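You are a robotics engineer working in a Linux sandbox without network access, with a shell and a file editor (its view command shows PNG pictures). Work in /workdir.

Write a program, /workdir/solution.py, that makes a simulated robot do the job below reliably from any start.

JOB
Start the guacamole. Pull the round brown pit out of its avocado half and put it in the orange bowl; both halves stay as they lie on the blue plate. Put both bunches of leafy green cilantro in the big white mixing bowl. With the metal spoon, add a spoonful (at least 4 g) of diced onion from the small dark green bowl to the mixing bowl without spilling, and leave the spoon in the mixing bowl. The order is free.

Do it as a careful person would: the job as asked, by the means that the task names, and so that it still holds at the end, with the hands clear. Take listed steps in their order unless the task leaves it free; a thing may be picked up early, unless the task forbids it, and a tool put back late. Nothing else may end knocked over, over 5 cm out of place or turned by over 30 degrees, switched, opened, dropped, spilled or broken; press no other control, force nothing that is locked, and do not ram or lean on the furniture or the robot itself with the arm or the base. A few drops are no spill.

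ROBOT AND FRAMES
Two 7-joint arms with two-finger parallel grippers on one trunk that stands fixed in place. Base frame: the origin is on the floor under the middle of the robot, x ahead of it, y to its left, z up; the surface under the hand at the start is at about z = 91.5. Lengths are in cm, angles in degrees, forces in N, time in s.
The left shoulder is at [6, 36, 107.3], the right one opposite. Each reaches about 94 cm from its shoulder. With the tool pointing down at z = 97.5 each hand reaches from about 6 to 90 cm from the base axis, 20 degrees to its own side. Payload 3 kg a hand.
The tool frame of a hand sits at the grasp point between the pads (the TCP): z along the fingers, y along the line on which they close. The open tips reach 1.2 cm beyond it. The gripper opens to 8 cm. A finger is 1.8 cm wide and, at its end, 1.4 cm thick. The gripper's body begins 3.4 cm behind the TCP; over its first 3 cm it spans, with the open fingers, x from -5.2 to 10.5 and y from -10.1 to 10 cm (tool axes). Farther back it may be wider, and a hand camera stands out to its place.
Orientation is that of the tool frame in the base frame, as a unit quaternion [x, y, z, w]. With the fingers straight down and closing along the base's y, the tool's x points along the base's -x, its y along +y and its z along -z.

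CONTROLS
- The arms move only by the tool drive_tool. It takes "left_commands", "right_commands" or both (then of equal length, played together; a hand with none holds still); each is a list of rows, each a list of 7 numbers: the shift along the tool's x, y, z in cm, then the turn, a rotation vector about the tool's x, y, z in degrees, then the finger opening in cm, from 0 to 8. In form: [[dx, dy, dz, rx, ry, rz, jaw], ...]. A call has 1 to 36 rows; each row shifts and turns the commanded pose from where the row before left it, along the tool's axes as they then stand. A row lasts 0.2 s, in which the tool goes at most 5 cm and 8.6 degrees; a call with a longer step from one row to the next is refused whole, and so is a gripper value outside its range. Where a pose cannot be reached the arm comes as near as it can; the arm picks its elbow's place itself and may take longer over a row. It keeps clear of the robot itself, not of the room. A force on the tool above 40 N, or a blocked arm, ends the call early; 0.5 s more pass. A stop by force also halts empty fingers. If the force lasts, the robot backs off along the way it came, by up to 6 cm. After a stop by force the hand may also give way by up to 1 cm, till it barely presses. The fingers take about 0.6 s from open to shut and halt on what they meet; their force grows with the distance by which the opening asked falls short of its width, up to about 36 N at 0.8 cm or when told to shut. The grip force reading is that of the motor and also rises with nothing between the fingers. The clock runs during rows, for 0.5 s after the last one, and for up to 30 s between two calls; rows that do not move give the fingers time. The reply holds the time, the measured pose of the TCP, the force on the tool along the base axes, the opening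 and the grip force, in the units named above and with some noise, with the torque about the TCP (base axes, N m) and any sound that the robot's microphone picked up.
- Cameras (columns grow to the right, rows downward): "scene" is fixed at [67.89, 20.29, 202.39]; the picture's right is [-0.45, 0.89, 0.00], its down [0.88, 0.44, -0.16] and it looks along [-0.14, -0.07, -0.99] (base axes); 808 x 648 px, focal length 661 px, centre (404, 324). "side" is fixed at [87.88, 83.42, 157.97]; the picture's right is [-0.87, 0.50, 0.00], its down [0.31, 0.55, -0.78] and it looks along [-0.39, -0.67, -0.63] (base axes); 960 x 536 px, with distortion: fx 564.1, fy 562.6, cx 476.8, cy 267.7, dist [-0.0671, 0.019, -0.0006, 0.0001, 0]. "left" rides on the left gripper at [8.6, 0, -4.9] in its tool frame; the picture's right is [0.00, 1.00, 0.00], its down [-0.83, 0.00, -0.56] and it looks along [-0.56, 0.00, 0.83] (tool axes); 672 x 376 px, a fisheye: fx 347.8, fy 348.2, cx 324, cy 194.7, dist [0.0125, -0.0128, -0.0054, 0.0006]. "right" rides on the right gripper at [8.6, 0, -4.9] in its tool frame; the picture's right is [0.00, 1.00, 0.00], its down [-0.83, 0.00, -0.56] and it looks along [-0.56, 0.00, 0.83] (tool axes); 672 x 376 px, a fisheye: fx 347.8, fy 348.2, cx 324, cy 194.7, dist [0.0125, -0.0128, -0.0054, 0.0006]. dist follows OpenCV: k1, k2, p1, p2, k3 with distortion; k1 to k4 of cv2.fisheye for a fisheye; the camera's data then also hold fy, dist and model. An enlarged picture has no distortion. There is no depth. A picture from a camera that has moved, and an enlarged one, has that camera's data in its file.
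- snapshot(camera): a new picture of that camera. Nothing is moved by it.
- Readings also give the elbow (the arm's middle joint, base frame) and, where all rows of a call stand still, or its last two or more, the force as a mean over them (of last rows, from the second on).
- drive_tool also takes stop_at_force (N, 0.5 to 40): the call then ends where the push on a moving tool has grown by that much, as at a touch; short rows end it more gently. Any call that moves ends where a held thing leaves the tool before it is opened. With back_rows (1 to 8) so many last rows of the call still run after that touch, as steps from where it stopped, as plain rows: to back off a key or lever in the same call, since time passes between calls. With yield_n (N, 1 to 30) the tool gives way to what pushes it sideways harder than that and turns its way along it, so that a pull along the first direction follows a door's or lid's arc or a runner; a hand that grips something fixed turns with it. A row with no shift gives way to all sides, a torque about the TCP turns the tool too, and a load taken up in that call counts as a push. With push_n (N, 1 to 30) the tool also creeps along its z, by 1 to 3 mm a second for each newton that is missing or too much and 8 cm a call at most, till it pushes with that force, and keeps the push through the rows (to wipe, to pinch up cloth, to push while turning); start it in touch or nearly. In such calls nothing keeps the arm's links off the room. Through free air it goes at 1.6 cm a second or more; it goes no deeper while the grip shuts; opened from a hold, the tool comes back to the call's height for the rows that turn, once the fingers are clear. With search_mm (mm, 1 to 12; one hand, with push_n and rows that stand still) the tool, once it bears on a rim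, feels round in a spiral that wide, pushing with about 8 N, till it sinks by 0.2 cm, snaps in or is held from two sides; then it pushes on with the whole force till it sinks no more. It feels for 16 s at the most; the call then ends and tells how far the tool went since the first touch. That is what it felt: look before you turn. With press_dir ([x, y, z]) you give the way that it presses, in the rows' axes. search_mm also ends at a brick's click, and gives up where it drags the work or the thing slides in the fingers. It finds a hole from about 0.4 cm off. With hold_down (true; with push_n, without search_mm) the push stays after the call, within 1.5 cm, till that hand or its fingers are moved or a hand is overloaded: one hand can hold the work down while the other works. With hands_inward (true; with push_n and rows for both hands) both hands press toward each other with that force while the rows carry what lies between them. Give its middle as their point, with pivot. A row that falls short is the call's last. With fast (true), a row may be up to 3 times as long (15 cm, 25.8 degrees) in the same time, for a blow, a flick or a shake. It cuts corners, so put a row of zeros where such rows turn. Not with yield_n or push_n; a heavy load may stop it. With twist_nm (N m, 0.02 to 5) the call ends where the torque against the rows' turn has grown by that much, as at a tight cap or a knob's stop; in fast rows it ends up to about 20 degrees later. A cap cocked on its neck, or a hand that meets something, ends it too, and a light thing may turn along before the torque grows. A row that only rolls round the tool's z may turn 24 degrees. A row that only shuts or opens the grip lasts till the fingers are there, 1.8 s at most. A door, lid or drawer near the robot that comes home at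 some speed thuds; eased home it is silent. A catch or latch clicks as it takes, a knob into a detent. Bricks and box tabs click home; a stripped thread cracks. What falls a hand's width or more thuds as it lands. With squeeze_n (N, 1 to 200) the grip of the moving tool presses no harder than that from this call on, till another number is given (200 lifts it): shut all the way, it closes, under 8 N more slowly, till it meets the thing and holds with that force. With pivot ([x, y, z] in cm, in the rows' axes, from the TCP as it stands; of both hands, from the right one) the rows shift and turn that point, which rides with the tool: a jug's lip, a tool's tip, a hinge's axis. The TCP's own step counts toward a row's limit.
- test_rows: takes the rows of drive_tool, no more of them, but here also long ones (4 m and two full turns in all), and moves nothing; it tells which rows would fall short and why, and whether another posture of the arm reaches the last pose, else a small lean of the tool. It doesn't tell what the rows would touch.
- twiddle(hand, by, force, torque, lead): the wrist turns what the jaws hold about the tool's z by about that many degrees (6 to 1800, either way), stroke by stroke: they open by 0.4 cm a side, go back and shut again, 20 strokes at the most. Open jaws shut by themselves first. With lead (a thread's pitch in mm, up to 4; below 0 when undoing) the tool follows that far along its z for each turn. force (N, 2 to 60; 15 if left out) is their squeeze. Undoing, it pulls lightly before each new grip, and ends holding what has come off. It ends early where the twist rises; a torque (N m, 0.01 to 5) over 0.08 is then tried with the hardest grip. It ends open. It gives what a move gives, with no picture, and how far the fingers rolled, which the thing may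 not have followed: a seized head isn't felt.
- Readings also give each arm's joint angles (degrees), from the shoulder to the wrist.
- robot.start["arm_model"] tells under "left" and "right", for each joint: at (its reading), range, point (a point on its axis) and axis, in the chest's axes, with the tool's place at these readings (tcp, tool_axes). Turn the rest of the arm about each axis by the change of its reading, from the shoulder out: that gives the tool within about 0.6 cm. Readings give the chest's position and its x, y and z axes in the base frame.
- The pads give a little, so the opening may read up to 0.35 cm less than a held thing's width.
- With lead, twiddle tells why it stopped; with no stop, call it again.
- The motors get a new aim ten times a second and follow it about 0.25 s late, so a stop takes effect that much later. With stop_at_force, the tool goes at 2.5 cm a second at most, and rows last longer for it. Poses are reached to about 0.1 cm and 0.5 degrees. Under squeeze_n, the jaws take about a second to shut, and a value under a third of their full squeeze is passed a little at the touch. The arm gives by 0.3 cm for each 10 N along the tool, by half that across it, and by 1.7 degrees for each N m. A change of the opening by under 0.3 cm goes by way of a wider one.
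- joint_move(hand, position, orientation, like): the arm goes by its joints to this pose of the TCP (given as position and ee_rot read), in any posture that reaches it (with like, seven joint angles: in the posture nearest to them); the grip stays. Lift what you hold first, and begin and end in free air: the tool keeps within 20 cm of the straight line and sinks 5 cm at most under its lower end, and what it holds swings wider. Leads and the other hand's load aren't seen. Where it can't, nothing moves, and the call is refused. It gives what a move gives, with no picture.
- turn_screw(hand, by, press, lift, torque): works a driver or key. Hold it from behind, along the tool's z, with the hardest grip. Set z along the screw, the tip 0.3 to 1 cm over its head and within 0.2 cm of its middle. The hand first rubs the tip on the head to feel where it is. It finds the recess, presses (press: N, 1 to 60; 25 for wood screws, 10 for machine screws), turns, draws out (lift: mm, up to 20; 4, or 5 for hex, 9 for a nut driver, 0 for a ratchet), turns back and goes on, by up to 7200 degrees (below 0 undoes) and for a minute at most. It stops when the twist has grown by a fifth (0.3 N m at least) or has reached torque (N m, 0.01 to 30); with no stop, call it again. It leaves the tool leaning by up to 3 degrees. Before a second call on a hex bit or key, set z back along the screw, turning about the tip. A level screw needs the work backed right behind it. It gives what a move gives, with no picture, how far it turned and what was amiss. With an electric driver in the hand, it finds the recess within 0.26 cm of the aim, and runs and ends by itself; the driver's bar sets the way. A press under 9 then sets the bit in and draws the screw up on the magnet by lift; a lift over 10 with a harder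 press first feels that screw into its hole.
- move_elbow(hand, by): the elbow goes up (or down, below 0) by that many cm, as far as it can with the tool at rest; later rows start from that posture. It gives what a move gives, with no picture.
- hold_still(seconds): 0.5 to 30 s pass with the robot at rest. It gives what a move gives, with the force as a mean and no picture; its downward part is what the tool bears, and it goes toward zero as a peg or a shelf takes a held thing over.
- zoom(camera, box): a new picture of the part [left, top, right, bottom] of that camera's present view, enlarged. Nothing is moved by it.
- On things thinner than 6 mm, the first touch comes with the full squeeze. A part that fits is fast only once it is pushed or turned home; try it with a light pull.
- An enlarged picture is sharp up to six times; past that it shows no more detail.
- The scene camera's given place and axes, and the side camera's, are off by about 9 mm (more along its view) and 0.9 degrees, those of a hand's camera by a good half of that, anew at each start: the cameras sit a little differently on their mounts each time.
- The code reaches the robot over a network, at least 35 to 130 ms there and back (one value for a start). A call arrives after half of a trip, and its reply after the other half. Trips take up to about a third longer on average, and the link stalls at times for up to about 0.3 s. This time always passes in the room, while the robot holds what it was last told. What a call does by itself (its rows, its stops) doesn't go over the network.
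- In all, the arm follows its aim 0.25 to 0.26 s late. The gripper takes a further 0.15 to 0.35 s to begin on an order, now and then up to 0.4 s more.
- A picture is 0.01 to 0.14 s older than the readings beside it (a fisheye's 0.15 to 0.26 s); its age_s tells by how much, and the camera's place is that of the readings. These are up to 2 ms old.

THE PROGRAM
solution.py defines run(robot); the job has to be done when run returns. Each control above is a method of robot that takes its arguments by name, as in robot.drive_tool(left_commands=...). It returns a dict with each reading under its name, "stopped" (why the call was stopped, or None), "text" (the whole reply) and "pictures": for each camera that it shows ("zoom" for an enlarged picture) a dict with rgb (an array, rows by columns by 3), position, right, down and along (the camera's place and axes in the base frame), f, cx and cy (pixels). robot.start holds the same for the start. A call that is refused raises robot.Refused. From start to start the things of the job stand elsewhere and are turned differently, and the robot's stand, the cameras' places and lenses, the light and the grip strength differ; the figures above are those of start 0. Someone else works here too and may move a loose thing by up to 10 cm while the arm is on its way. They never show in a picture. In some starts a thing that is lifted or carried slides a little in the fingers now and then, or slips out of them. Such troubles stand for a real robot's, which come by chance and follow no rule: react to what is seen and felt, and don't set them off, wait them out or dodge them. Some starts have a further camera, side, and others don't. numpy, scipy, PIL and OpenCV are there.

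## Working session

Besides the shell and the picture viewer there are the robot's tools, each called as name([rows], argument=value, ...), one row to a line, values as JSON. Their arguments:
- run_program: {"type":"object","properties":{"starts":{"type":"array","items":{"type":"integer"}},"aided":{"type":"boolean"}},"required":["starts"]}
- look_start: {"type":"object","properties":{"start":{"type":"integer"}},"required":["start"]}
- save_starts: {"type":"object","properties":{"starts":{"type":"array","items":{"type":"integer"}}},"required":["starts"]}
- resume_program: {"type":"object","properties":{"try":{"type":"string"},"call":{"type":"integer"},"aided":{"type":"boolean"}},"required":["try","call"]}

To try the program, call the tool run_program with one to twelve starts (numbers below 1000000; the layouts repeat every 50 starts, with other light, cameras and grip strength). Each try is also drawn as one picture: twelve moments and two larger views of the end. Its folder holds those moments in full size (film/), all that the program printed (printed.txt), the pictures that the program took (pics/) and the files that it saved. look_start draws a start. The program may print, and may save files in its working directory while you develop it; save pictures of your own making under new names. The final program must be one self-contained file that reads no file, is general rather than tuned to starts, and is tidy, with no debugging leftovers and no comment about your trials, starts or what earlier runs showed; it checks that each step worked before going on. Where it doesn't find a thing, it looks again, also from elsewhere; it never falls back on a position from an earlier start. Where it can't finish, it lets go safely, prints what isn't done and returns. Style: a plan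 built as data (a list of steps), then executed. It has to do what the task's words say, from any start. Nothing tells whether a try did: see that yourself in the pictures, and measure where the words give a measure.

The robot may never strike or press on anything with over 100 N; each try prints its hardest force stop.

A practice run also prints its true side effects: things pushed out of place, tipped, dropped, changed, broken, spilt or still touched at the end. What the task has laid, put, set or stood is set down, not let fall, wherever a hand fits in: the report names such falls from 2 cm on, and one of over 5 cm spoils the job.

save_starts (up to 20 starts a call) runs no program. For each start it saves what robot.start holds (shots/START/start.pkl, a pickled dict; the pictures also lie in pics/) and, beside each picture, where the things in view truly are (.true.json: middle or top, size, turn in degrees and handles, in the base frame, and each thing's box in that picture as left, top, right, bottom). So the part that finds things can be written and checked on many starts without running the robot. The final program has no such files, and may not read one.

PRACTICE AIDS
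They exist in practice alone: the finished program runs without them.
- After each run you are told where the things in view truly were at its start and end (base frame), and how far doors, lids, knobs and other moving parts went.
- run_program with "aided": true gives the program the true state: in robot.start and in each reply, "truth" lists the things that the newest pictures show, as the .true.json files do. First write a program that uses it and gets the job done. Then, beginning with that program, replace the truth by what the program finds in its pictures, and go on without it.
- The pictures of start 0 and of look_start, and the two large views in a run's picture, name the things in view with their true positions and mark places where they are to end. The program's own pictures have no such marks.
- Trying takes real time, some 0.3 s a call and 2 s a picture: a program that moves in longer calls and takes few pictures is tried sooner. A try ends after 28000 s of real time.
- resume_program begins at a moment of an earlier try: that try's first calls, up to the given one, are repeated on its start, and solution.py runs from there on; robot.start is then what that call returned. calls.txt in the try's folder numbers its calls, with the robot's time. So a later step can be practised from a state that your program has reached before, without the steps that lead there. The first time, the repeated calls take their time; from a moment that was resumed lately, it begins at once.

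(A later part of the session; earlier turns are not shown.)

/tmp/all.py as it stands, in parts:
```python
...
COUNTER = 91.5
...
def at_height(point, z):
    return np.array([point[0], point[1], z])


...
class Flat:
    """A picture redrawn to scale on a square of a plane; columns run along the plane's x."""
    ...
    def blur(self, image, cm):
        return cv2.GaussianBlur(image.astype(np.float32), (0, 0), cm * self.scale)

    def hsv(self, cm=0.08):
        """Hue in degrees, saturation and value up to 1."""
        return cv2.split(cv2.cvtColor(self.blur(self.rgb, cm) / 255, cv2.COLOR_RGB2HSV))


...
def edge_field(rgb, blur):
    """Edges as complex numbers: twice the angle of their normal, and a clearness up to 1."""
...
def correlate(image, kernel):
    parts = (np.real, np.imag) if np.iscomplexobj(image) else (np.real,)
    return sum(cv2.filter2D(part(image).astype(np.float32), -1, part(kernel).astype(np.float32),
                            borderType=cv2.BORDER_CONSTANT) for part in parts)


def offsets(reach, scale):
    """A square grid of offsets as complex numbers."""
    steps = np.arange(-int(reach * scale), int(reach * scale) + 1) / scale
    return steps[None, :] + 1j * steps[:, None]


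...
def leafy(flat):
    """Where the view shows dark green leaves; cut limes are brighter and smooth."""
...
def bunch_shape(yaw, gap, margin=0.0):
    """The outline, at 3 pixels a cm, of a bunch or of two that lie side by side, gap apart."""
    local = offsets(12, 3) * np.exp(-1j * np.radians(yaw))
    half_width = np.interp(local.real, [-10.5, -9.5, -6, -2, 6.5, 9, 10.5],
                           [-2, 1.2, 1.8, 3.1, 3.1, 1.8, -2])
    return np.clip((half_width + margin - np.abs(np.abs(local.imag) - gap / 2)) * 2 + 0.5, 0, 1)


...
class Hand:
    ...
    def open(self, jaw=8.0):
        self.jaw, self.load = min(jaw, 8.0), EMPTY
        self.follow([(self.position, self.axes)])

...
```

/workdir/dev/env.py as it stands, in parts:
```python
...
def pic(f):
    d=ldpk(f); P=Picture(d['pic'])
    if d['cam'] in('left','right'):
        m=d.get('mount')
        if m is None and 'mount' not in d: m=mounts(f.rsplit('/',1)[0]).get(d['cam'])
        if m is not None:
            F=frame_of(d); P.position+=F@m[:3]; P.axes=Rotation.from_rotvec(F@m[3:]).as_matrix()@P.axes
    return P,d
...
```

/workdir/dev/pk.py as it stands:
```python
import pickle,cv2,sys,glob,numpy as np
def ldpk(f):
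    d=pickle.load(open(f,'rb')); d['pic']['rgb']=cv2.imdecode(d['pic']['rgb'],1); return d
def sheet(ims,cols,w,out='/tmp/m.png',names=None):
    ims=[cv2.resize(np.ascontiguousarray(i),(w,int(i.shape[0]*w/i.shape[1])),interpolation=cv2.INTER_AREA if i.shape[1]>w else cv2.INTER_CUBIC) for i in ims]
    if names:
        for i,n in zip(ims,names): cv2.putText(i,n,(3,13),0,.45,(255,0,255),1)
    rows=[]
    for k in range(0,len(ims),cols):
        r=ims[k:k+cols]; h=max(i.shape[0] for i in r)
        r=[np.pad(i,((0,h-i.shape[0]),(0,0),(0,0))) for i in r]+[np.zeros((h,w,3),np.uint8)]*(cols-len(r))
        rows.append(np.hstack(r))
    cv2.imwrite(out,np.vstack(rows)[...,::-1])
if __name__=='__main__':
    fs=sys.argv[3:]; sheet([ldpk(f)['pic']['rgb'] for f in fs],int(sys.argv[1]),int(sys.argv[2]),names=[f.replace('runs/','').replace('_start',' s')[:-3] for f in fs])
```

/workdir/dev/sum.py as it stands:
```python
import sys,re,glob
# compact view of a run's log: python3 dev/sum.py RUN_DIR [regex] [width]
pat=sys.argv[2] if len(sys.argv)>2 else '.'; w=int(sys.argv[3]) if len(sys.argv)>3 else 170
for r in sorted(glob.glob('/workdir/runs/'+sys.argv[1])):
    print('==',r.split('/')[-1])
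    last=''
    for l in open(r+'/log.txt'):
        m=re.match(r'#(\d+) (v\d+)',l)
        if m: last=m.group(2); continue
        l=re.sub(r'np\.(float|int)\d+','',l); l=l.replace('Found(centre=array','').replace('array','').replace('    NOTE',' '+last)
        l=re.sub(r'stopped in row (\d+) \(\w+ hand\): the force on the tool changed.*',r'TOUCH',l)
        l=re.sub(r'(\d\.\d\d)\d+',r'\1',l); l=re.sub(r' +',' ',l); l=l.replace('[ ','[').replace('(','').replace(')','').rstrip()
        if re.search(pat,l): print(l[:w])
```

run_program(starts=[9,16,19,13,11,12,8,17])

```text
start 9: the program ran to its end; ended at 379 s after 160 calls; force stops 0; side effects: none; picture: runs/031_start9/film.png
truly, at the start (base frame, cm): avocado pit middle [77.0, 40.2, 95.3], turned 180.0 degrees; serving bowl middle [50.5, 46.3, 94.3], turned -31.0 degrees; cilantro bunch middle [69.8, -21.5, 96.7], turned 180.0 degrees; mixing bowl middle [77.0, 19.5, 96.3], turned 180.0 degrees; cilantro bunch middle [69.1, -27.1, 97.3], turned 180.0 degrees; spoon middle [45.8, 23.6, 92.4], turned -107.0 degrees; onion prep bowl middle [59.5, 17.0, 94.0], turned 180.0 degrees; cutting board middle [72.3, -19.0, 92.5], turned -179.0 degrees; lime half middle [65.4, -32.8, 94.8], turned -140.0 degrees; red onion middle [82.5, -14.7, 96.8], turned -160.0 degrees; lime half middle [71.8, -33.4, 94.8], turned 180.0 degrees; unpitted avocado flesh middle [75.8, 40.0, 93.6], turned -172.0 degrees; pepper shaker middle [83.6, -25.3, 98.0], turned -95.0 degrees; avocado skin middle [75.8, 40.0, 93.5], turned -172.0 degrees; pitted avocado flesh middle [75.9, 48.0, 93.6], turned 12.0 degrees
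truly, at the end (base frame, cm): avocado pit middle [77.0, 40.2, 95.3], turned 180.0 degrees; serving bowl middle [50.5, 46.3, 94.3], turned -31.0 degrees; cilantro bunch middle [70.0, -18.8, 96.7], turned -179.0 degrees; mixing bowl middle [77.0, 19.5, 96.3], turned 180.0 degrees; cilantro bunch middle [69.4, -27.6, 97.3], turned -179.0 degrees; spoon middle [45.8, 23.6, 92.4], turned -107.0 degrees; onion prep bowl middle [59.5, 17.0, 94.0], turned 180.0 degrees; cutting board middle [72.3, -19.0, 92.5], turned -179.0 degrees; red onion middle [82.7, -14.5, 96.8], turned -162.0 degrees; pepper shaker middle [83.6, -25.3, 98.0], turned -95.0 degrees; lime half middle [65.4, -32.8, 94.8], turned -140.0 degrees; lime half middle [71.8, -33.4, 94.8], turned 180.0 degrees; salt shaker middle [80.6, -31.2, 98.0], turned -95.0 degrees; honey bottle middle [97.0, -22.2, 98.1], turned 55.0 degrees; lid middle [97.0, -22.2, 92.5], turned 55.0 degrees; kettle switch middle [90.7, 3.8, 95.3], turned to 0.0 degrees (shut 0.0, open 14.0)
truly, parts that move: kettle switch turns from 0 (shut) to 14 (open) degrees: 0 at the start, 0 to 0 on the way, 0 at the end; kettle lid turns from 0 (shut) to 82 (open) degrees: -0 at the start, -0 to -0 on the way, -0 at the end; dishwasher power button slides from 0 (shut) to 2 (open) mm: -0 at the start, -0 to -0 on the way, -0 at the end; dishwasher start button slides from 0 (shut) to 2 (open) mm: -0 at the start, -0 to -0 on the way, -0 at the end
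squeeze 9
0 ok 97.4 4.9 4.9 4.9; 1 ok 97.3 4.93 4.93 4.93; 2 ok 97.6 4.92 4.92 4.92; 3 ok 97.6 4.93 4.92 4.92; 4 ok 97.8 4.95 4.95 4.95; 5 ok 97.5 4.91 4.92 4.92; 6 ok 97.4 4.92 4.8 4.8;

start 16: the program ran to its end; ended at 372 s after 161 calls; force stops 0; side effects: none; picture: runs/031_start16/film.png
truly, at the start (base frame, cm): avocado pit middle [72.0, 35.2, 95.3], turned 180.0 degrees; serving bowl middle [48.3, 42.6, 94.3], turned -112.0 degrees; cilantro bunch middle [64.8, -26.5, 96.7], turned 180.0 degrees; mixing bowl middle [72.0, 14.5, 96.3], turned 180.0 degrees; cilantro bunch middle [64.1, -32.1, 97.3], turned 180.0 degrees; spoon middle [40.5, 20.7, 92.4], turned -82.0 degrees; onion prep bowl middle [54.5, 12.0, 94.0], turned 180.0 degrees; red onion middle [77.5, -19.7, 96.8], turned -160.0 degrees; cutting board middle [67.3, -24.0, 92.5], turned -179.0 degrees; lime half middle [60.4, -37.8, 94.8], turned -140.0 degrees; pepper shaker middle [78.6, -30.3, 98.0], turned -95.0 degrees; salt shaker middle [75.6, -36.2, 98.0], turned -95.0 degrees; lime half middle [66.8, -38.4, 94.8], turned 180.0 degrees; unpitted avocado flesh middle [70.8, 35.0, 93.6], turned -172.0 degrees; avocado skin middle [70.8, 35.0, 93.5], turned -172.0 degrees; pitted avocado flesh middle [70.9, 43.0, 93.6], turned 12.0 degrees
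truly, at the end (base frame, cm): avocado pit middle [72.0, 35.2, 95.3], turned 180.0 degrees; serving bowl middle [48.3, 42.6, 94.3], turned -112.0 degrees; cilantro bunch middle [65.5, -23.6, 96.7], turned 175.0 degrees; mixing bowl middle [72.0, 14.5, 96.3], turned 180.0 degrees; cilantro bunch middle [64.2, -32.2, 97.3], turned -179.0 degrees; spoon middle [40.5, 20.7, 92.4], turned -82.0 degrees; onion prep bowl middle [54.5, 12.0, 94.0], turned 180.0 degrees; cutting board middle [67.3, -24.0, 92.5], turned -179.0 degrees; red onion middle [77.6, -19.7, 96.8], turned -160.0 degrees; pepper shaker middle [78.6, -30.3, 98.0], turned -95.0 degrees; lime half middle [60.4, -37.8, 94.8], turned -140.0 degrees; lime half middle [66.8, -38.4, 94.8], turned 180.0 degrees; salt shaker middle [75.6, -36.2, 98.0], turned -95.0 degrees; honey bottle middle [92.0, -27.2, 98.1], turned 55.0 degrees; lid middle [92.0, -27.2, 92.5], turned 55.0 degrees; kettle switch middle [85.7, -1.2, 95.3], turned to 0.0 degrees (shut 0.0, open 14.0)
truly, parts that move: kettle switch turns from 0 (shut) to 14 (open) degrees: 0 at the start, 0 to 0 on the way, 0 at the end; kettle lid turns from 0 (shut) to 82 (open) degrees: -0 at the start, -0 to -0 on the way, -0 at the end; dishwasher power button slides from 0 (shut) to 2 (open) mm: -0 at the start, -0 to -0 on the way, -0 at the end; dishwasher start button slides from 0 (shut) to 2 (open) mm: -0 at the start, -0 to -0 on the way, -0 at the end
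squeeze 9
0 ok 97.4 4.79 4.79 4.79; 1 ok 97.2 4.89 4.89 4.89; 2 ok 97.2 4.9 4.9 4.9; 3 ok 97.1 4.86 4.86 4.86; 4 ok 97.1 4.9 4.9 4.9; 5 ok 97.1 4.81 4.81 4.81; 6 ok 97.3 4.86 4.86 4.86;

start 19: the program ran to its end; ended at 376 s after 160 calls; force stops 0; side effects: none; picture: runs/031_start19/film.png
truly, at the start (base frame, cm): avocado pit middle [77.0, 40.2, 95.3], turned 180.0 degrees; serving bowl middle [46.2, 44.5, 94.3], turned -79.0 degrees; cilantro bunch middle [69.8, -21.5, 96.7], turned 180.0 degrees; mixing bowl middle [77.0, 19.5, 96.3], turned 180.0 degrees; cilantro bunch middle [69.1, -27.1, 97.3], turned 180.0 degrees; spoon middle [43.0, 18.0, 92.4], turned -95.0 degrees; onion prep bowl middle [59.5, 17.0, 94.0], turned 180.0 degrees; lime half middle [65.4, -32.8, 94.8], turned -140.0 degrees; cutting board middle [72.3, -19.0, 92.5], turned -179.0 degrees; lime half middle [71.8, -33.4, 94.8], turned 180.0 degrees; red onion middle [82.5, -14.7, 96.8], turned -160.0 degrees; salt shaker middle [80.6, -31.2, 98.0], turned -95.0 degrees; pepper shaker middle [83.6, -25.3, 98.0], turned -95.0 degrees
truly, at the end (base frame, cm): avocado pit middle [77.0, 40.2, 95.3], turned 180.0 degrees; serving bowl middle [46.2, 44.5, 94.3], turned -79.0 degrees; cilantro bunch middle [70.4, -18.0, 96.7], turned -180.0 degrees; mixing bowl middle [77.0, 19.5, 96.3], turned 180.0 degrees; cilantro bunch middle [69.1, -27.2, 97.3], turned -179.0 degrees; spoon middle [43.0, 18.0, 92.4], turned -95.0 degrees; onion prep bowl middle [59.5, 17.0, 94.0], turned 180.0 degrees; cutting board middle [72.3, -19.0, 92.5], turned -179.0 degrees; red onion middle [83.6, -14.0, 96.8], turned -156.0 degrees; pepper shaker middle [83.6, -25.3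, 98.0], turned -95.0 degrees; lime half middle [65.4, -32.8, 94.8], turned -140.0 degrees; lime half middle [71.8, -33.4, 94.8], turned 180.0 degrees; salt shaker middle [80.6, -31.2, 98.0], turned -95.0 degrees; honey bottle middle [97.0, -22.2, 98.1], turned 55.0 degrees; lid middle [97.0, -22.2, 92.5], turned 55.0 degrees; kettle switch middle [90.7, 3.8, 95.3], turned to 0.0 degrees (shut 0.0, open 14.0)
truly, parts that move: kettle switch turns from 0 (shut) to 14 (open) degrees: 0 at the start, 0 to 0 on the way, 0 at the end; kettle lid turns from 0 (shut) to 82 (open) degrees: -0 at the start, -0 to -0 on the way, -0 at the end; dishwasher power button slides from 0 (shut) to 2 (open) mm: -0 at the start, -0 to -0 on the way, -0 at the end; dishwasher start button slides from 0 (shut) to 2 (open) mm: -0 at the start, -0 to -0 on the way, -0 at the end
squeeze 9
0 ok 97.8 4.76 4.76 4.76; 1 ok 97.2 4.94 4.93 4.93; 2 ok 97.0 4.9 4.9 4.7; 3 ok 97.8 4.89 4.84 4.84; 4 ok 97.2 4.91 4.78 4.78; 5 ok 97.2 4.88 4.88 4.71; 6 ok 97.6 4.84 4.75 4.75;

start 13: the program ran to its end; ended at 381 s after 166 calls; force stops 0; side effects: none; picture: runs/031_start13/film.png
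truly, at the start (base frame, cm): avocado pit middle [75.8, -26.0, 95.3], turned 135.0 degrees; serving bowl middle [63.0, -2.1, 94.3], turned -26.0 degrees; cilantro bunch middle [27.1, -64.6, 96.7], turned 135.0 degrees; mixing bowl middle [61.2, -40.7, 96.3], turned 135.0 degrees; cilantro bunch middle [22.6, -68.0, 97.3], turned 135.0 degrees; spoon middle [41.6, -16.4, 92.4], turned -108.0 degrees; onion prep bowl middle [47.0, -30.1, 94.0], turned 135.0 degrees; red onion middle [40.9, -68.7, 96.8], turned 155.0 degrees; cutting board middle [30.7, -64.6, 92.5], turned 136.0 degrees
truly, at the end (base frame, cm): avocado pit middle [75.8, -26.0, 95.3], turned 135.0 degrees; serving bowl middle [63.0, -2.1, 94.3], turned -26.0 degrees; cilantro bunch middle [29.2, -62.9, 96.7], turned 135.0 degrees; mixing bowl middle [61.2, -40.7, 96.3], turned 135.0 degrees; cilantro bunch middle [22.4, -68.7, 97.3], turned 137.0 degrees; spoon middle [41.6, -16.4, 92.4], turned -108.0 degrees; onion prep bowl middle [47.0, -30.1, 94.0], turned 135.0 degrees; cutting board middle [30.7, -64.6, 92.5], turned 136.0 degrees; red onion middle [41.4, -68.8, 96.8], turned 156.0 degrees; pepper shaker middle [34.2, -77.0, 98.0], turned -140.0 degrees; lime half middle [16.0, -69.4, 94.8], turned 175.0 degrees; lime half middle [20.1, -74.4, 94.8], turned 135.0 degrees; salt shaker middle [27.9, -79.1, 98.0], turned -140.0 degrees; honey bottle middle [45.8, -84.3, 98.1], turned 10.0 degrees; dishwasher start button middle [19.2, -46.1, 82.5], slid to -0.0 (shut 0.0, open 0.2); dishwasher power button middle [23.5, -41.9, 82.5], slid to -0.0 (shut 0.0, open 0.2)
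truly, parts that move: kettle lid turns from 0 (shut) to 82 (open) degrees: -0 at the start, -0 to -0 on the way, -0 at the end; kettle switch turns from 0 (shut) to 14 (open) degrees: 0 at the start, 0 to 0 on the way, 0 at the end; dishwasher power button slides from 0 (shut) to 2 (open) mm: -0 at the start, -0 to -0 on the way, -0 at the end; dishwasher start button slides from 0 (shut) to 2 (open) mm: -0 at the start, -0 to -0 on the way, -0 at the end
squeeze 5
0 the right hand can't reach [ 28. -62.  95.] [ 28.2 -62.2  97.1] None 7.98
1 ok 97.1 4.92 4.91 4.91; 2 ok 96.9 4.88 4.88 4.88; 3 ok 97.0 4.83 4.83 4.83; 4 the right hand can't reach [ 29. -62.  95.] [ 28.7 -61.7  97.1] 4.83 8.0
5 ok 96.9 4.9 4.9 4.83; 6 ok 97.3 4.94 4.95 4.95;

start 11: the program ran to its end; ended at 174 s after 79 calls; force stops 0; side effects: none; picture: runs/031_start11/film.png
truly, at the start (base frame, cm): avocado pit middle [77.0, 30.2, 95.3], turned 180.0 degrees; serving bowl middle [53.2, 29.0, 94.3], turned 171.0 degrees; cilantro bunch middle [69.8, -31.5, 96.7], turned 180.0 degrees; mixing bowl middle [77.0, 9.5, 96.3], turned 180.0 degrees; cilantro bunch middle [69.1, -37.1, 97.3], turned 180.0 degrees; spoon middle [46.3, 6.5, 92.4], turned 69.0 degrees; onion prep bowl middle [59.5, 7.0, 94.0], turned 180.0 degrees; lime half middle [65.4, -42.8, 94.8], turned -140.0 degrees; cutting board middle [72.3, -29.0, 92.5], turned -179.0 degrees; unpitted avocado flesh middle [75.8, 30.0, 93.6], turned -172.0 degrees; lime half middle [71.8, -43.4, 94.8], turned 180.0 degrees; avocado skin middle [75.8, 30.0, 93.5], turned -172.0 degrees; red onion middle [82.5, -24.7, 96.8], turned -160.0 degrees; pitted avocado flesh middle [75.9, 38.0, 93.6], turned 12.0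 degrees; avocado skin middle [75.9, 38.0, 93.5], turned 12.0 degrees
truly, at the end (base frame, cm): avocado pit middle [77.0, 30.2, 95.3], turned 180.0 degrees; serving bowl middle [53.2, 29.0, 94.3], turned 171.0 degrees; cilantro bunch middle [70.0, -29.0, 96.7], turned 176.0 degrees; mixing bowl middle [77.0, 9.5, 96.3], turned 180.0 degrees; cilantro bunch middle [69.2, -37.5, 97.3], turned -179.0 degrees; spoon middle [46.3, 6.5, 92.4], turned 69.0 degrees; onion prep bowl middle [59.5, 7.0, 94.0], turned 180.0 degrees; red onion middle [82.5, -24.7, 96.8], turned -160.0 degrees; cutting board middle [72.3, -29.0, 92.5], turned -179.0 degrees; pepper shaker middle [83.6, -35.3, 98.0], turned -95.0 degrees; salt shaker middle [80.6, -41.2, 98.0], turned -95.0 degrees; lime half middle [71.8, -43.4, 94.8], turned 180.0 degrees; lime half middle [65.4, -42.8, 94.8], turned -140.0 degrees; honey bottle middle [97.0, -32.2, 98.1], turned 55.0 degrees; lid middle [97.0, -32.2, 92.5], turned 55.0 degrees; kettle switch middle [90.7, -6.2, 95.3], turned to 0.0 degrees (shut 0.0, open 14.0)
truly, parts that move: dishwasher start button slides from 0 (shut) to 2 (open) mm: -0 at the start, -0 to -0 on the way, -0 at the end; kettle switch turns from 0 (shut) to 14 (open) degrees: 0 at the start, 0 to 0 on the way, 0 at the end; dishwasher power button slides from 0 (shut) to 2 (open) mm: -0 at the start, -0 to -0 on the way, -0 at the end
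squeeze 5
0 ok 97.1 4.96 4.93 4.93; 1 ok 97.2 4.91 4.91 4.88; 2 the right hand can't reach [ 76. -28. 112.] [ 71.2 -28.3 111.4] 4.91 7.98
3 the right hand can't reach [ 76. -28. 112.] [ 71.3 -28.4 111.7] 4.91 7.98
4 the right hand can't reach [ 76. -28. 112.] [ 71.4 -28.4 111.5] 4.91 7.98
5 the right hand can't reach [ 76. -28. 112.] [ 71.4 -28.3 111.4] 4.91 7.98
6 the right hand can't reach [ 76. -28. 112.] [ 71.2 -28.3 111.6] 4.91 7.98

start 12: the program ran to its end; ended at 381 s after 160 calls; force stops 0; side effects: none; picture: runs/031_start12/film.png
truly, at the start (base frame, cm): avocado pit middle [77.0, 30.2, 95.3], turned 180.0 degrees; serving bowl middle [51.8, 41.6, 94.3], turned 27.0 degrees; cilantro bunch middle [69.8, -31.5, 96.7], turned 180.0 degrees; mixing bowl middle [77.0, 9.5, 96.3], turned 180.0 degrees; cilantro bunch middle [69.1, -37.1, 97.3], turned 180.0 degrees; spoon middle [45.4, 13.8, 92.4], turned -107.0 degrees; onion prep bowl middle [59.5, 7.0, 94.0], turned 180.0 degrees; unpitted avocado flesh middle [75.8, 30.0, 93.6], turned -172.0 degrees; pitted avocado flesh middle [75.9, 38.0, 93.6], turned 12.0 degrees; avocado skin middle [75.8, 30.0, 93.5], turned -172.0 degrees; avocado skin middle [75.9, 38.0, 93.5], turned 12.0 degrees; blue plate middle [76.0, 34.0, 92.5], turned 180.0 degrees; cutting board middle [72.3, -29.0, 92.5], turned -179.0 degrees; red onion middle [82.5, -24.7, 96.8], turned -160.0 degrees; lime half middle [65.4, -42.8, 94.8], turned -140.0 degrees; pepper shaker middle [83.6, -35.3, 98.0], turned -95.0 degrees
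truly, at the end (base frame, cm): avocado pit middle [77.0, 30.2, 95.3], turned 180.0 degrees; serving bowl middle [51.8, 41.6, 94.3], turned 27.0 degrees; cilantro bunch middle [70.3, -28.7, 96.7], turned 172.0 degrees; mixing bowl middle [77.0, 9.5, 96.3], turned 180.0 degrees; cilantro bunch middle [69.3, -37.3, 97.3], turned -179.0 degrees; spoon middle [45.4, 13.8, 92.4], turned -107.0 degrees; onion prep bowl middle [59.5, 7.0, 94.0], turned 180.0 degrees; cutting board middle [72.3, -29.0, 92.5], turned -179.0 degrees; red onion middle [82.5, -24.7, 96.8], turned -160.0 degrees; pepper shaker middle [83.6, -35.3, 98.0], turned -95.0 degrees; lime half middle [65.4, -42.8, 94.8], turned -140.0 degrees; lime half middle [71.8, -43.4, 94.8], turned 180.0 degrees; salt shaker middle [80.6, -41.2, 98.0], turned -95.0 degrees; honey bottle middle [97.0, -32.2, 98.1], turned 55.0 degrees; lid middle [97.0, -32.2, 92.5], turned 55.0 degrees; kettle switch middle [90.7, -6.2, 95.3], turned to 0.0 degrees (shut 0.0, open 14.0)
truly, parts that move: kettle switch turns from 0 (shut) to 14 (open) degrees: 0 at the start, 0 to 0 on the way, 0 at the end; kettle lid turns from 0 (shut) to 82 (open) degrees: -0 at the start, -0 to -0 on the way, -0 at the end; dishwasher start button slides from 0 (shut) to 2 (open) mm: -0 at the start, -0 to -0 on the way, -0 at the end; dishwasher power button slides from 0 (shut) to 2 (open) mm: -0 at the start, -0 to -0 on the way, -0 at the end
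squeeze 5
0 ok 97.3 4.95 4.95 4.95; 1 ok 97.1 4.96 4.96 4.96; 2 ok 96.9 4.92 4.92 4.92; 3 ok 96.9 4.99 4.99 4.99; 4 ok 96.9 5.03 5.03 5.03; 5 ok 97.2 5.04 5.04 5.04; 6 ok 97.1 5.1 5.1 5.02;

start 8: the program ran to its end; ended at 391 s after 170 calls; force stops 0; side effects: none; picture: runs/031_start8/film.png
truly, at the start (base frame, cm): avocado pit middle [72.0, 35.2, 95.3], turned 180.0 degrees; serving bowl middle [47.8, 45.0, 94.3], turned -31.0 degrees; cilantro bunch middle [64.8, -26.5, 96.7], turned 180.0 degrees; mixing bowl middle [72.0, 14.5, 96.3], turned 180.0 degrees; cilantro bunch middle [64.1, -32.1, 97.3], turned 180.0 degrees; spoon middle [36.9, 15.8, 92.4], turned -87.0 degrees; onion prep bowl middle [54.5, 12.0, 94.0], turned 180.0 degrees; unpitted avocado flesh middle [70.8, 35.0, 93.6], turned -172.0 degrees; avocado skin middle [70.8, 35.0, 93.5], turned -172.0 degrees; pitted avocado flesh middle [70.9, 43.0, 93.6], turned 12.0 degrees; avocado skin middle [70.9, 43.0, 93.5], turned 12.0 degrees; blue plate middle [71.0, 39.0, 92.5], turned 180.0 degrees; cutting board middle [67.3, -24.0, 92.5], turned -179.0 degrees; lime half middle [60.4, -37.8, 94.8], turned -140.0 degrees; red onion middle [77.5, -19.7, 96.8], turned -160.0 degrees; lime half middle [66.8, -38.4, 94.8], turned 180.0 degrees
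truly, at the end (base frame, cm): avocado pit middle [72.0, 35.2, 95.3], turned 180.0 degrees; serving bowl middle [47.8, 45.0, 94.3], turned -31.0 degrees; cilantro bunch middle [64.7, -23.7, 96.7], turned 171.0 degrees; mixing bowl middle [72.0, 14.5, 96.3], turned 180.0 degrees; cilantro bunch middle [64.3, -32.5, 97.3], turned -179.0 degrees; spoon middle [36.9, 15.8, 92.4], turned -87.0 degrees; onion prep bowl middle [54.5, 12.0, 94.0], turned 180.0 degrees; cutting board middle [67.3, -24.0, 92.5], turned -179.0 degrees; red onion middle [77.5, -19.7, 96.8], turned -160.0 degrees; pepper shaker middle [78.6, -30.3, 98.0], turned -95.0 degrees; lime half middle [60.4, -37.8, 94.8], turned -140.0 degrees; lime half middle [66.8, -38.4, 94.8], turned 180.0 degrees; salt shaker middle [75.6, -36.2, 98.0], turned -95.0 degrees; honey bottle middle [92.0, -27.2, 98.1], turned 55.0 degrees; lid middle [92.0, -27.2, 92.5], turned 55.0 degrees; kettle switch middle [85.7, -1.2, 95.3], turned to 0.0 degrees (shut 0.0, open 14.0)
truly, parts that move: kettle switch turns from 0 (shut) to 14 (open) degrees: 0 at the start, 0 to 0 on the way, 0 at the end; kettle lid turns from 0 (shut) to 82 (open) degrees: -0 at the start, -0 to -0 on the way, -0 at the end; dishwasher power button slides from 0 (shut) to 2 (open) mm: -0 at the start, -0 to -0 on the way, -0 at the end; dishwasher start button slides from 0 (shut) to 2 (open) mm: -0 at the start, -0 to -0 on the way, -0 at the end
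squeeze 9
0 ok 97.1 4.9 4.9 4.9; 1 ok 97.2 4.99 4.99 4.99; 2 ok 97.1 4.97 4.97 4.97; 3 ok 96.8 4.87 4.87 4.87; 4 ok 96.8 4.87 4.87 4.87; 5 ok 96.9 4.98 4.98 4.98; 6 ok 96.8 4.94 4.94 4.92;

start 17: the program ran to its end; ended at 312 s after 134 calls; force stops 0; side effects: none; picture: runs/031_start17/film.png
truly, at the start (base frame, cm): avocado pit middle [77.0, 40.2, 95.3], turned 180.0 degrees; serving bowl middle [51.5, 48.0, 94.3], turned 64.0 degrees; cilantro bunch middle [69.8, -21.5, 96.7], turned 180.0 degrees; mixing bowl middle [77.0, 19.5, 96.3], turned 180.0 degrees; cilantro bunch middle [69.1, -27.1, 97.3], turned 180.0 degrees; spoon middle [49.1, 27.6, 92.4], turned -102.0 degrees; onion prep bowl middle [59.5, 17.0, 94.0], turned 180.0 degrees; unpitted avocado flesh middle [75.8, 40.0, 93.6], turned -172.0 degrees; avocado skin middle [75.8, 40.0, 93.5], turned -172.0 degrees; pitted avocado flesh middle [75.9, 48.0, 93.6], turned 12.0 degrees; avocado skin middle [75.9, 48.0, 93.5], turned 12.0 degrees; blue plate middle [76.0, 44.0, 92.5], turned 180.0 degrees; cutting board middle [72.3, -19.0, 92.5], turned -179.0 degrees; lime half middle [65.4, -32.8, 94.8], turned -140.0 degrees
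truly, at the end (base frame, cm): avocado pit middle [77.0, 40.2, 95.3], turned 180.0 degrees; serving bowl middle [51.5, 48.0, 94.3], turned 64.0 degrees; cilantro bunch middle [70.1, -18.6, 96.7], turned 172.0 degrees; mixing bowl middle [77.0, 19.5, 96.3], turned 180.0 degrees; cilantro bunch middle [69.2, -27.2, 97.3], turned -179.0 degrees; spoon middle [49.1, 27.6, 92.4], turned -102.0 degrees; onion prep bowl middle [59.5, 17.0, 94.0], turned 180.0 degrees; cutting board middle [72.3, -19.0, 92.5], turned -179.0 degrees; lime half middle [65.4, -32.8, 94.8], turned -140.0 degrees; lime half middle [71.8, -33.4, 94.8], turned 180.0 degrees; pepper shaker middle [83.6, -25.3, 98.0], turned -95.0 degrees; salt shaker middle [80.6, -31.2, 98.0], turned -95.0 degrees; red onion middle [82.5, -14.7, 96.8], turned -160.0 degrees; honey bottle middle [97.0, -22.2, 98.1], turned 55.0 degrees; lid middle [97.0, -22.2, 92.5], turned 55.0 degrees; kettle switch middle [90.7, 3.8, 95.3], turned to 0.0 degrees (shut 0.0, open 14.0)
truly, parts that move: kettle switch turns from 0 (shut) to 14 (open) degrees: 0 at the start, 0 to 0 on the way, 0 at the end; kettle lid turns from 0 (shut) to 82 (open) degrees: -0 at the start, -0 to -0 on the way, -0 at the end; dishwasher power button slides from 0 (shut) to 2 (open) mm: -0 at the start, -0 to -0 on the way, -0 at the end; dishwasher start button slides from 0 (shut) to 2 (open) mm: -0 at the start, -0 to -0 on the way, -0 at the end
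squeeze 5
0 ok 97.5 4.92 4.92 4.92; 1 ok 97.1 4.96 4.96 4.96; 2 ok 97.0 4.97 4.97 4.97; 3 ok 97.1 4.95 4.95 4.95; 4 ok 96.9 4.93 4.93 4.93; 5 the right hand can't reach [ 76. -18. 112.] [ 67.3 -20.2 111.4] 4.93 8.02
6 the right hand can't reach [ 76. -18. 112.] [ 67.3 -20.3 111.4] 4.93 8.02
```

```bash
cd /workdir && python3 dev/sum.py '031_start1[17]' 'cilantro' 120 | awk 'NR<14 || NR>20' | head -36; grep -B3 -A1 "out of reach" runs/031_start13/log.txt | cut -c1-420 | head -6
```

```text
== 031_start11
 v01 cilantro [66.87, -28.75, 97.5 ], yaw=9 [[1.66, 0.87, 0.82], dtype=float32]
 v06 cilantro [68.82, -28.74, 97.5 ], yaw=0 [[1.61, 0.84, 0.81], dtype=float32]
 v07 cilantro [68.74, -28.99, 97.5 ], yaw=3 [[1.58, 0.82, 0.79], dtype=float32]
 v09 cilantro [68.09, -27.89, 97.5 ], yaw=9 [[1.58, 0.91, 0.85], dtype=float32]
 v10 cilantro [68.96, -28.23, 97.5 ], yaw=3 [[1.54, 0.86, 0.8 ], dtype=float32]
 v12 cilantro [67.87, -27.44, 97.5 ], yaw=6 [[1.43, 0.93, 0.83], dtype=float32]
 v13 cilantro [76.03, -27.79, 97.5 ], yaw=177 [[1.4 , 0.85, 0.76], dtype=float32]
== 031_start17
 v01 cilantro [67.55, -20.45, 97.5 ], yaw=6 [[1.64, 0.85, 0.85], dtype=float32]
 v06 cilantro [68.59, -19.23, 97.5 ], yaw=3 [[1.59, 0.8 , 0.81], dtype=float32]
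 v07 cilantro [68.71, -19.18, 97.5 ], yaw=3 [[1.57, 0.81, 0.8 ], dtype=float32]
 v09 cilantro [67.71, -19.67, 97.5 ], yaw=6 [[1.62, 0.9 , 0.83], dtype=float32]
 v20 cilantro [69.04, -17.73, 97.5 ], yaw=0 [[1.43, 0.85, 0.78], dtype=float32]
 v22 cilantro [68.21, -18.88, 97.5 ], yaw=3 [[1.38, 0.91, 0.83], dtype=float32]
 v23 cilantro [75.86, -17.97, 97.5 ], yaw=174 [[1.35, 0.85, 0.76], dtype=float32]
    NOTE still (np.float64(7.046547509729862), np.float64(6.677749186754227), np.float32(0.89409804))  [(np.float64(7.046547509729862), np.float64(6.677749186754227), np.float32(0.89409804))]
#26 62.2 move<straddle<take_bunch [ 27.99 -62.23 103.94] w 7.98 F [-0.1, 0.0, 1.0] [ -11  -64  -47  170  -57   49 -151]  
#27 66.8 move<lower<straddle<take_bunch [ 28.26 -62.16  97.28] w 7.98 F [0.0, -1.1, -0.1] [ -16  -48  -53  174  -66   30 -147]  
#28 68.1 move<lower<straddle<take_bunch [ 28.15 -62.22  97.06] w 7.98 F [0.1, 0.4, 0.0] [ -16  -48  -53  174  -66   29 -147]  [('right hand out of reach, approached as far as the arm can', "row 4 (row 4: the arm would meet the robot's body; short by 0.4 cm and 0.0 degrees)")]
#29 70.2 wait<free_hand [ 28.15 -62.22  97.06] w 7.98 F [-0.2, -0.1, 0.5] [ -16  -48  -53  174  -66   29 -147]  
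--
```

```bash
cd /workdir && cat > /tmp/dir.py <<'E'
exec(open('/workdir/dev/env.py').read())
fs=[f for f in sorted(glob.glob('/workdir/runs/031_start*/v*_take_bunch*.pk'))+sorted(glob.glob('/workdir/runs/024_start*/v*_take_bunch*.pk')) if 'use' not in f]
def stem_shape(yaw):
    local = offsets(12, 3) * np.exp(-1j * np.radians(yaw))
    z=(local.real>-10)&(local.real<-6)&(np.abs(local.imag)<1.8)
    return z/z.sum()*-np.exp(2j*np.radians(yaw))
rows=[];ims=[]
for f in fs[::2]:
    P,d=pic(f); s=int(f.split('start')[1].split('/')[0]); true={13:-45,5:-45}.get(s,0)
    if d['cam']=='scene': near=np.array({13:[25,-66,0],5:[30,-70,0]}.get(s,[67,-27,0]),float); reach=20
    else:
        near=np.array(d['read']['right_position']); reach=13
        if near[2]<108: continue
    flat = Flat(P, at_height(near, COUNTER + 6), reach + 11, 6)
    leaves = leafy(flat); out=[]
    hue,sat,val=flat.hsv(0.15); green=(hue>50)&(hue<150)&(sat>0.4)&flat.valid
    field=(edge_field(flat.rgb,0.8)*green); field=cv2.blur(field.real,(2,2))[::2,::2]+1j*cv2.blur(field.imag,(2,2))[::2,::2]
    for inv,w in((0,0),(-0.3,0),(-0.3,0.5)):
        view = np.where(leaves, 1.0, np.where(flat.valid,-0.6,inv))[::2, ::2]
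        def best(y0):
            t=[]
            for yaw in range(y0-18,y0+19,6):
                k=1.5 * bunch_shape(yaw, 0) - 0.5 * bunch_shape(yaw, 0, 1)
                sc=correlate(view,k/bunch_shape(yaw,0).sum())+(w*correlate(field,stem_shape(yaw)) if w else 0)
                t.append(np.where(flat.radius[::2,::2]<reach,sc,0).max())
            return max(t)
        a,b=best(true),best(true+180); out+=[a,a-b]
    rows.append(out+[d['cam']=='scene'])
    if out[1]<0.01 and len(ims)<4: ims.append(np.hstack([flat.rgb,np.dstack([leaves*255]*3).astype(np.uint8)]))
R=np.array(rows)
for k in (0,1):
    r=R[R[:,-1]==k][:,:-1]; print(len(r)); print(np.percentile(r,[0,10,50,100],axis=0))
sheet(ims,2,800)
E
python3 /tmp/dir.py
```

```text
57
[[0.77 0.01 0.77 0.01 0.85 0.09]
 [0.81 0.02 0.81 0.02 0.89 0.12]
 [0.84 0.05 0.84 0.05 0.92 0.16]
 [0.91 0.08 0.91 0.08 1.01 0.2 ]]
27
[[0.87 0.04 0.87 0.04 1.   0.19]
 [0.88 0.06 0.88 0.06 1.01 0.21]
 [0.91 0.08 0.91 0.08 1.05 0.24]
 [0.94 0.1  0.94 0.1  1.11 0.28]]Traceback (most recent call last):
  File "/tmp/dir.py", line 33, in <module>
    sheet(ims,2,800)
    ~~~~~^^^^^^^^^^^
  File "/workdir/dev/pk.py", line 13, in sheet
    cv2.imwrite(out,np.vstack(rows)[...,::-1])
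                    ~~~~~~~~~^^^^^^
    return _nx.concatenate(arrs, 0, dtype=dtype, casting=casting)
           ~~~~~~~~~~~~~~~^^^^^^^^^^^^^^^^^^^^^^^^^^^^^^^^^^^^^^^
ValueError: need at least one array to concatenate
```

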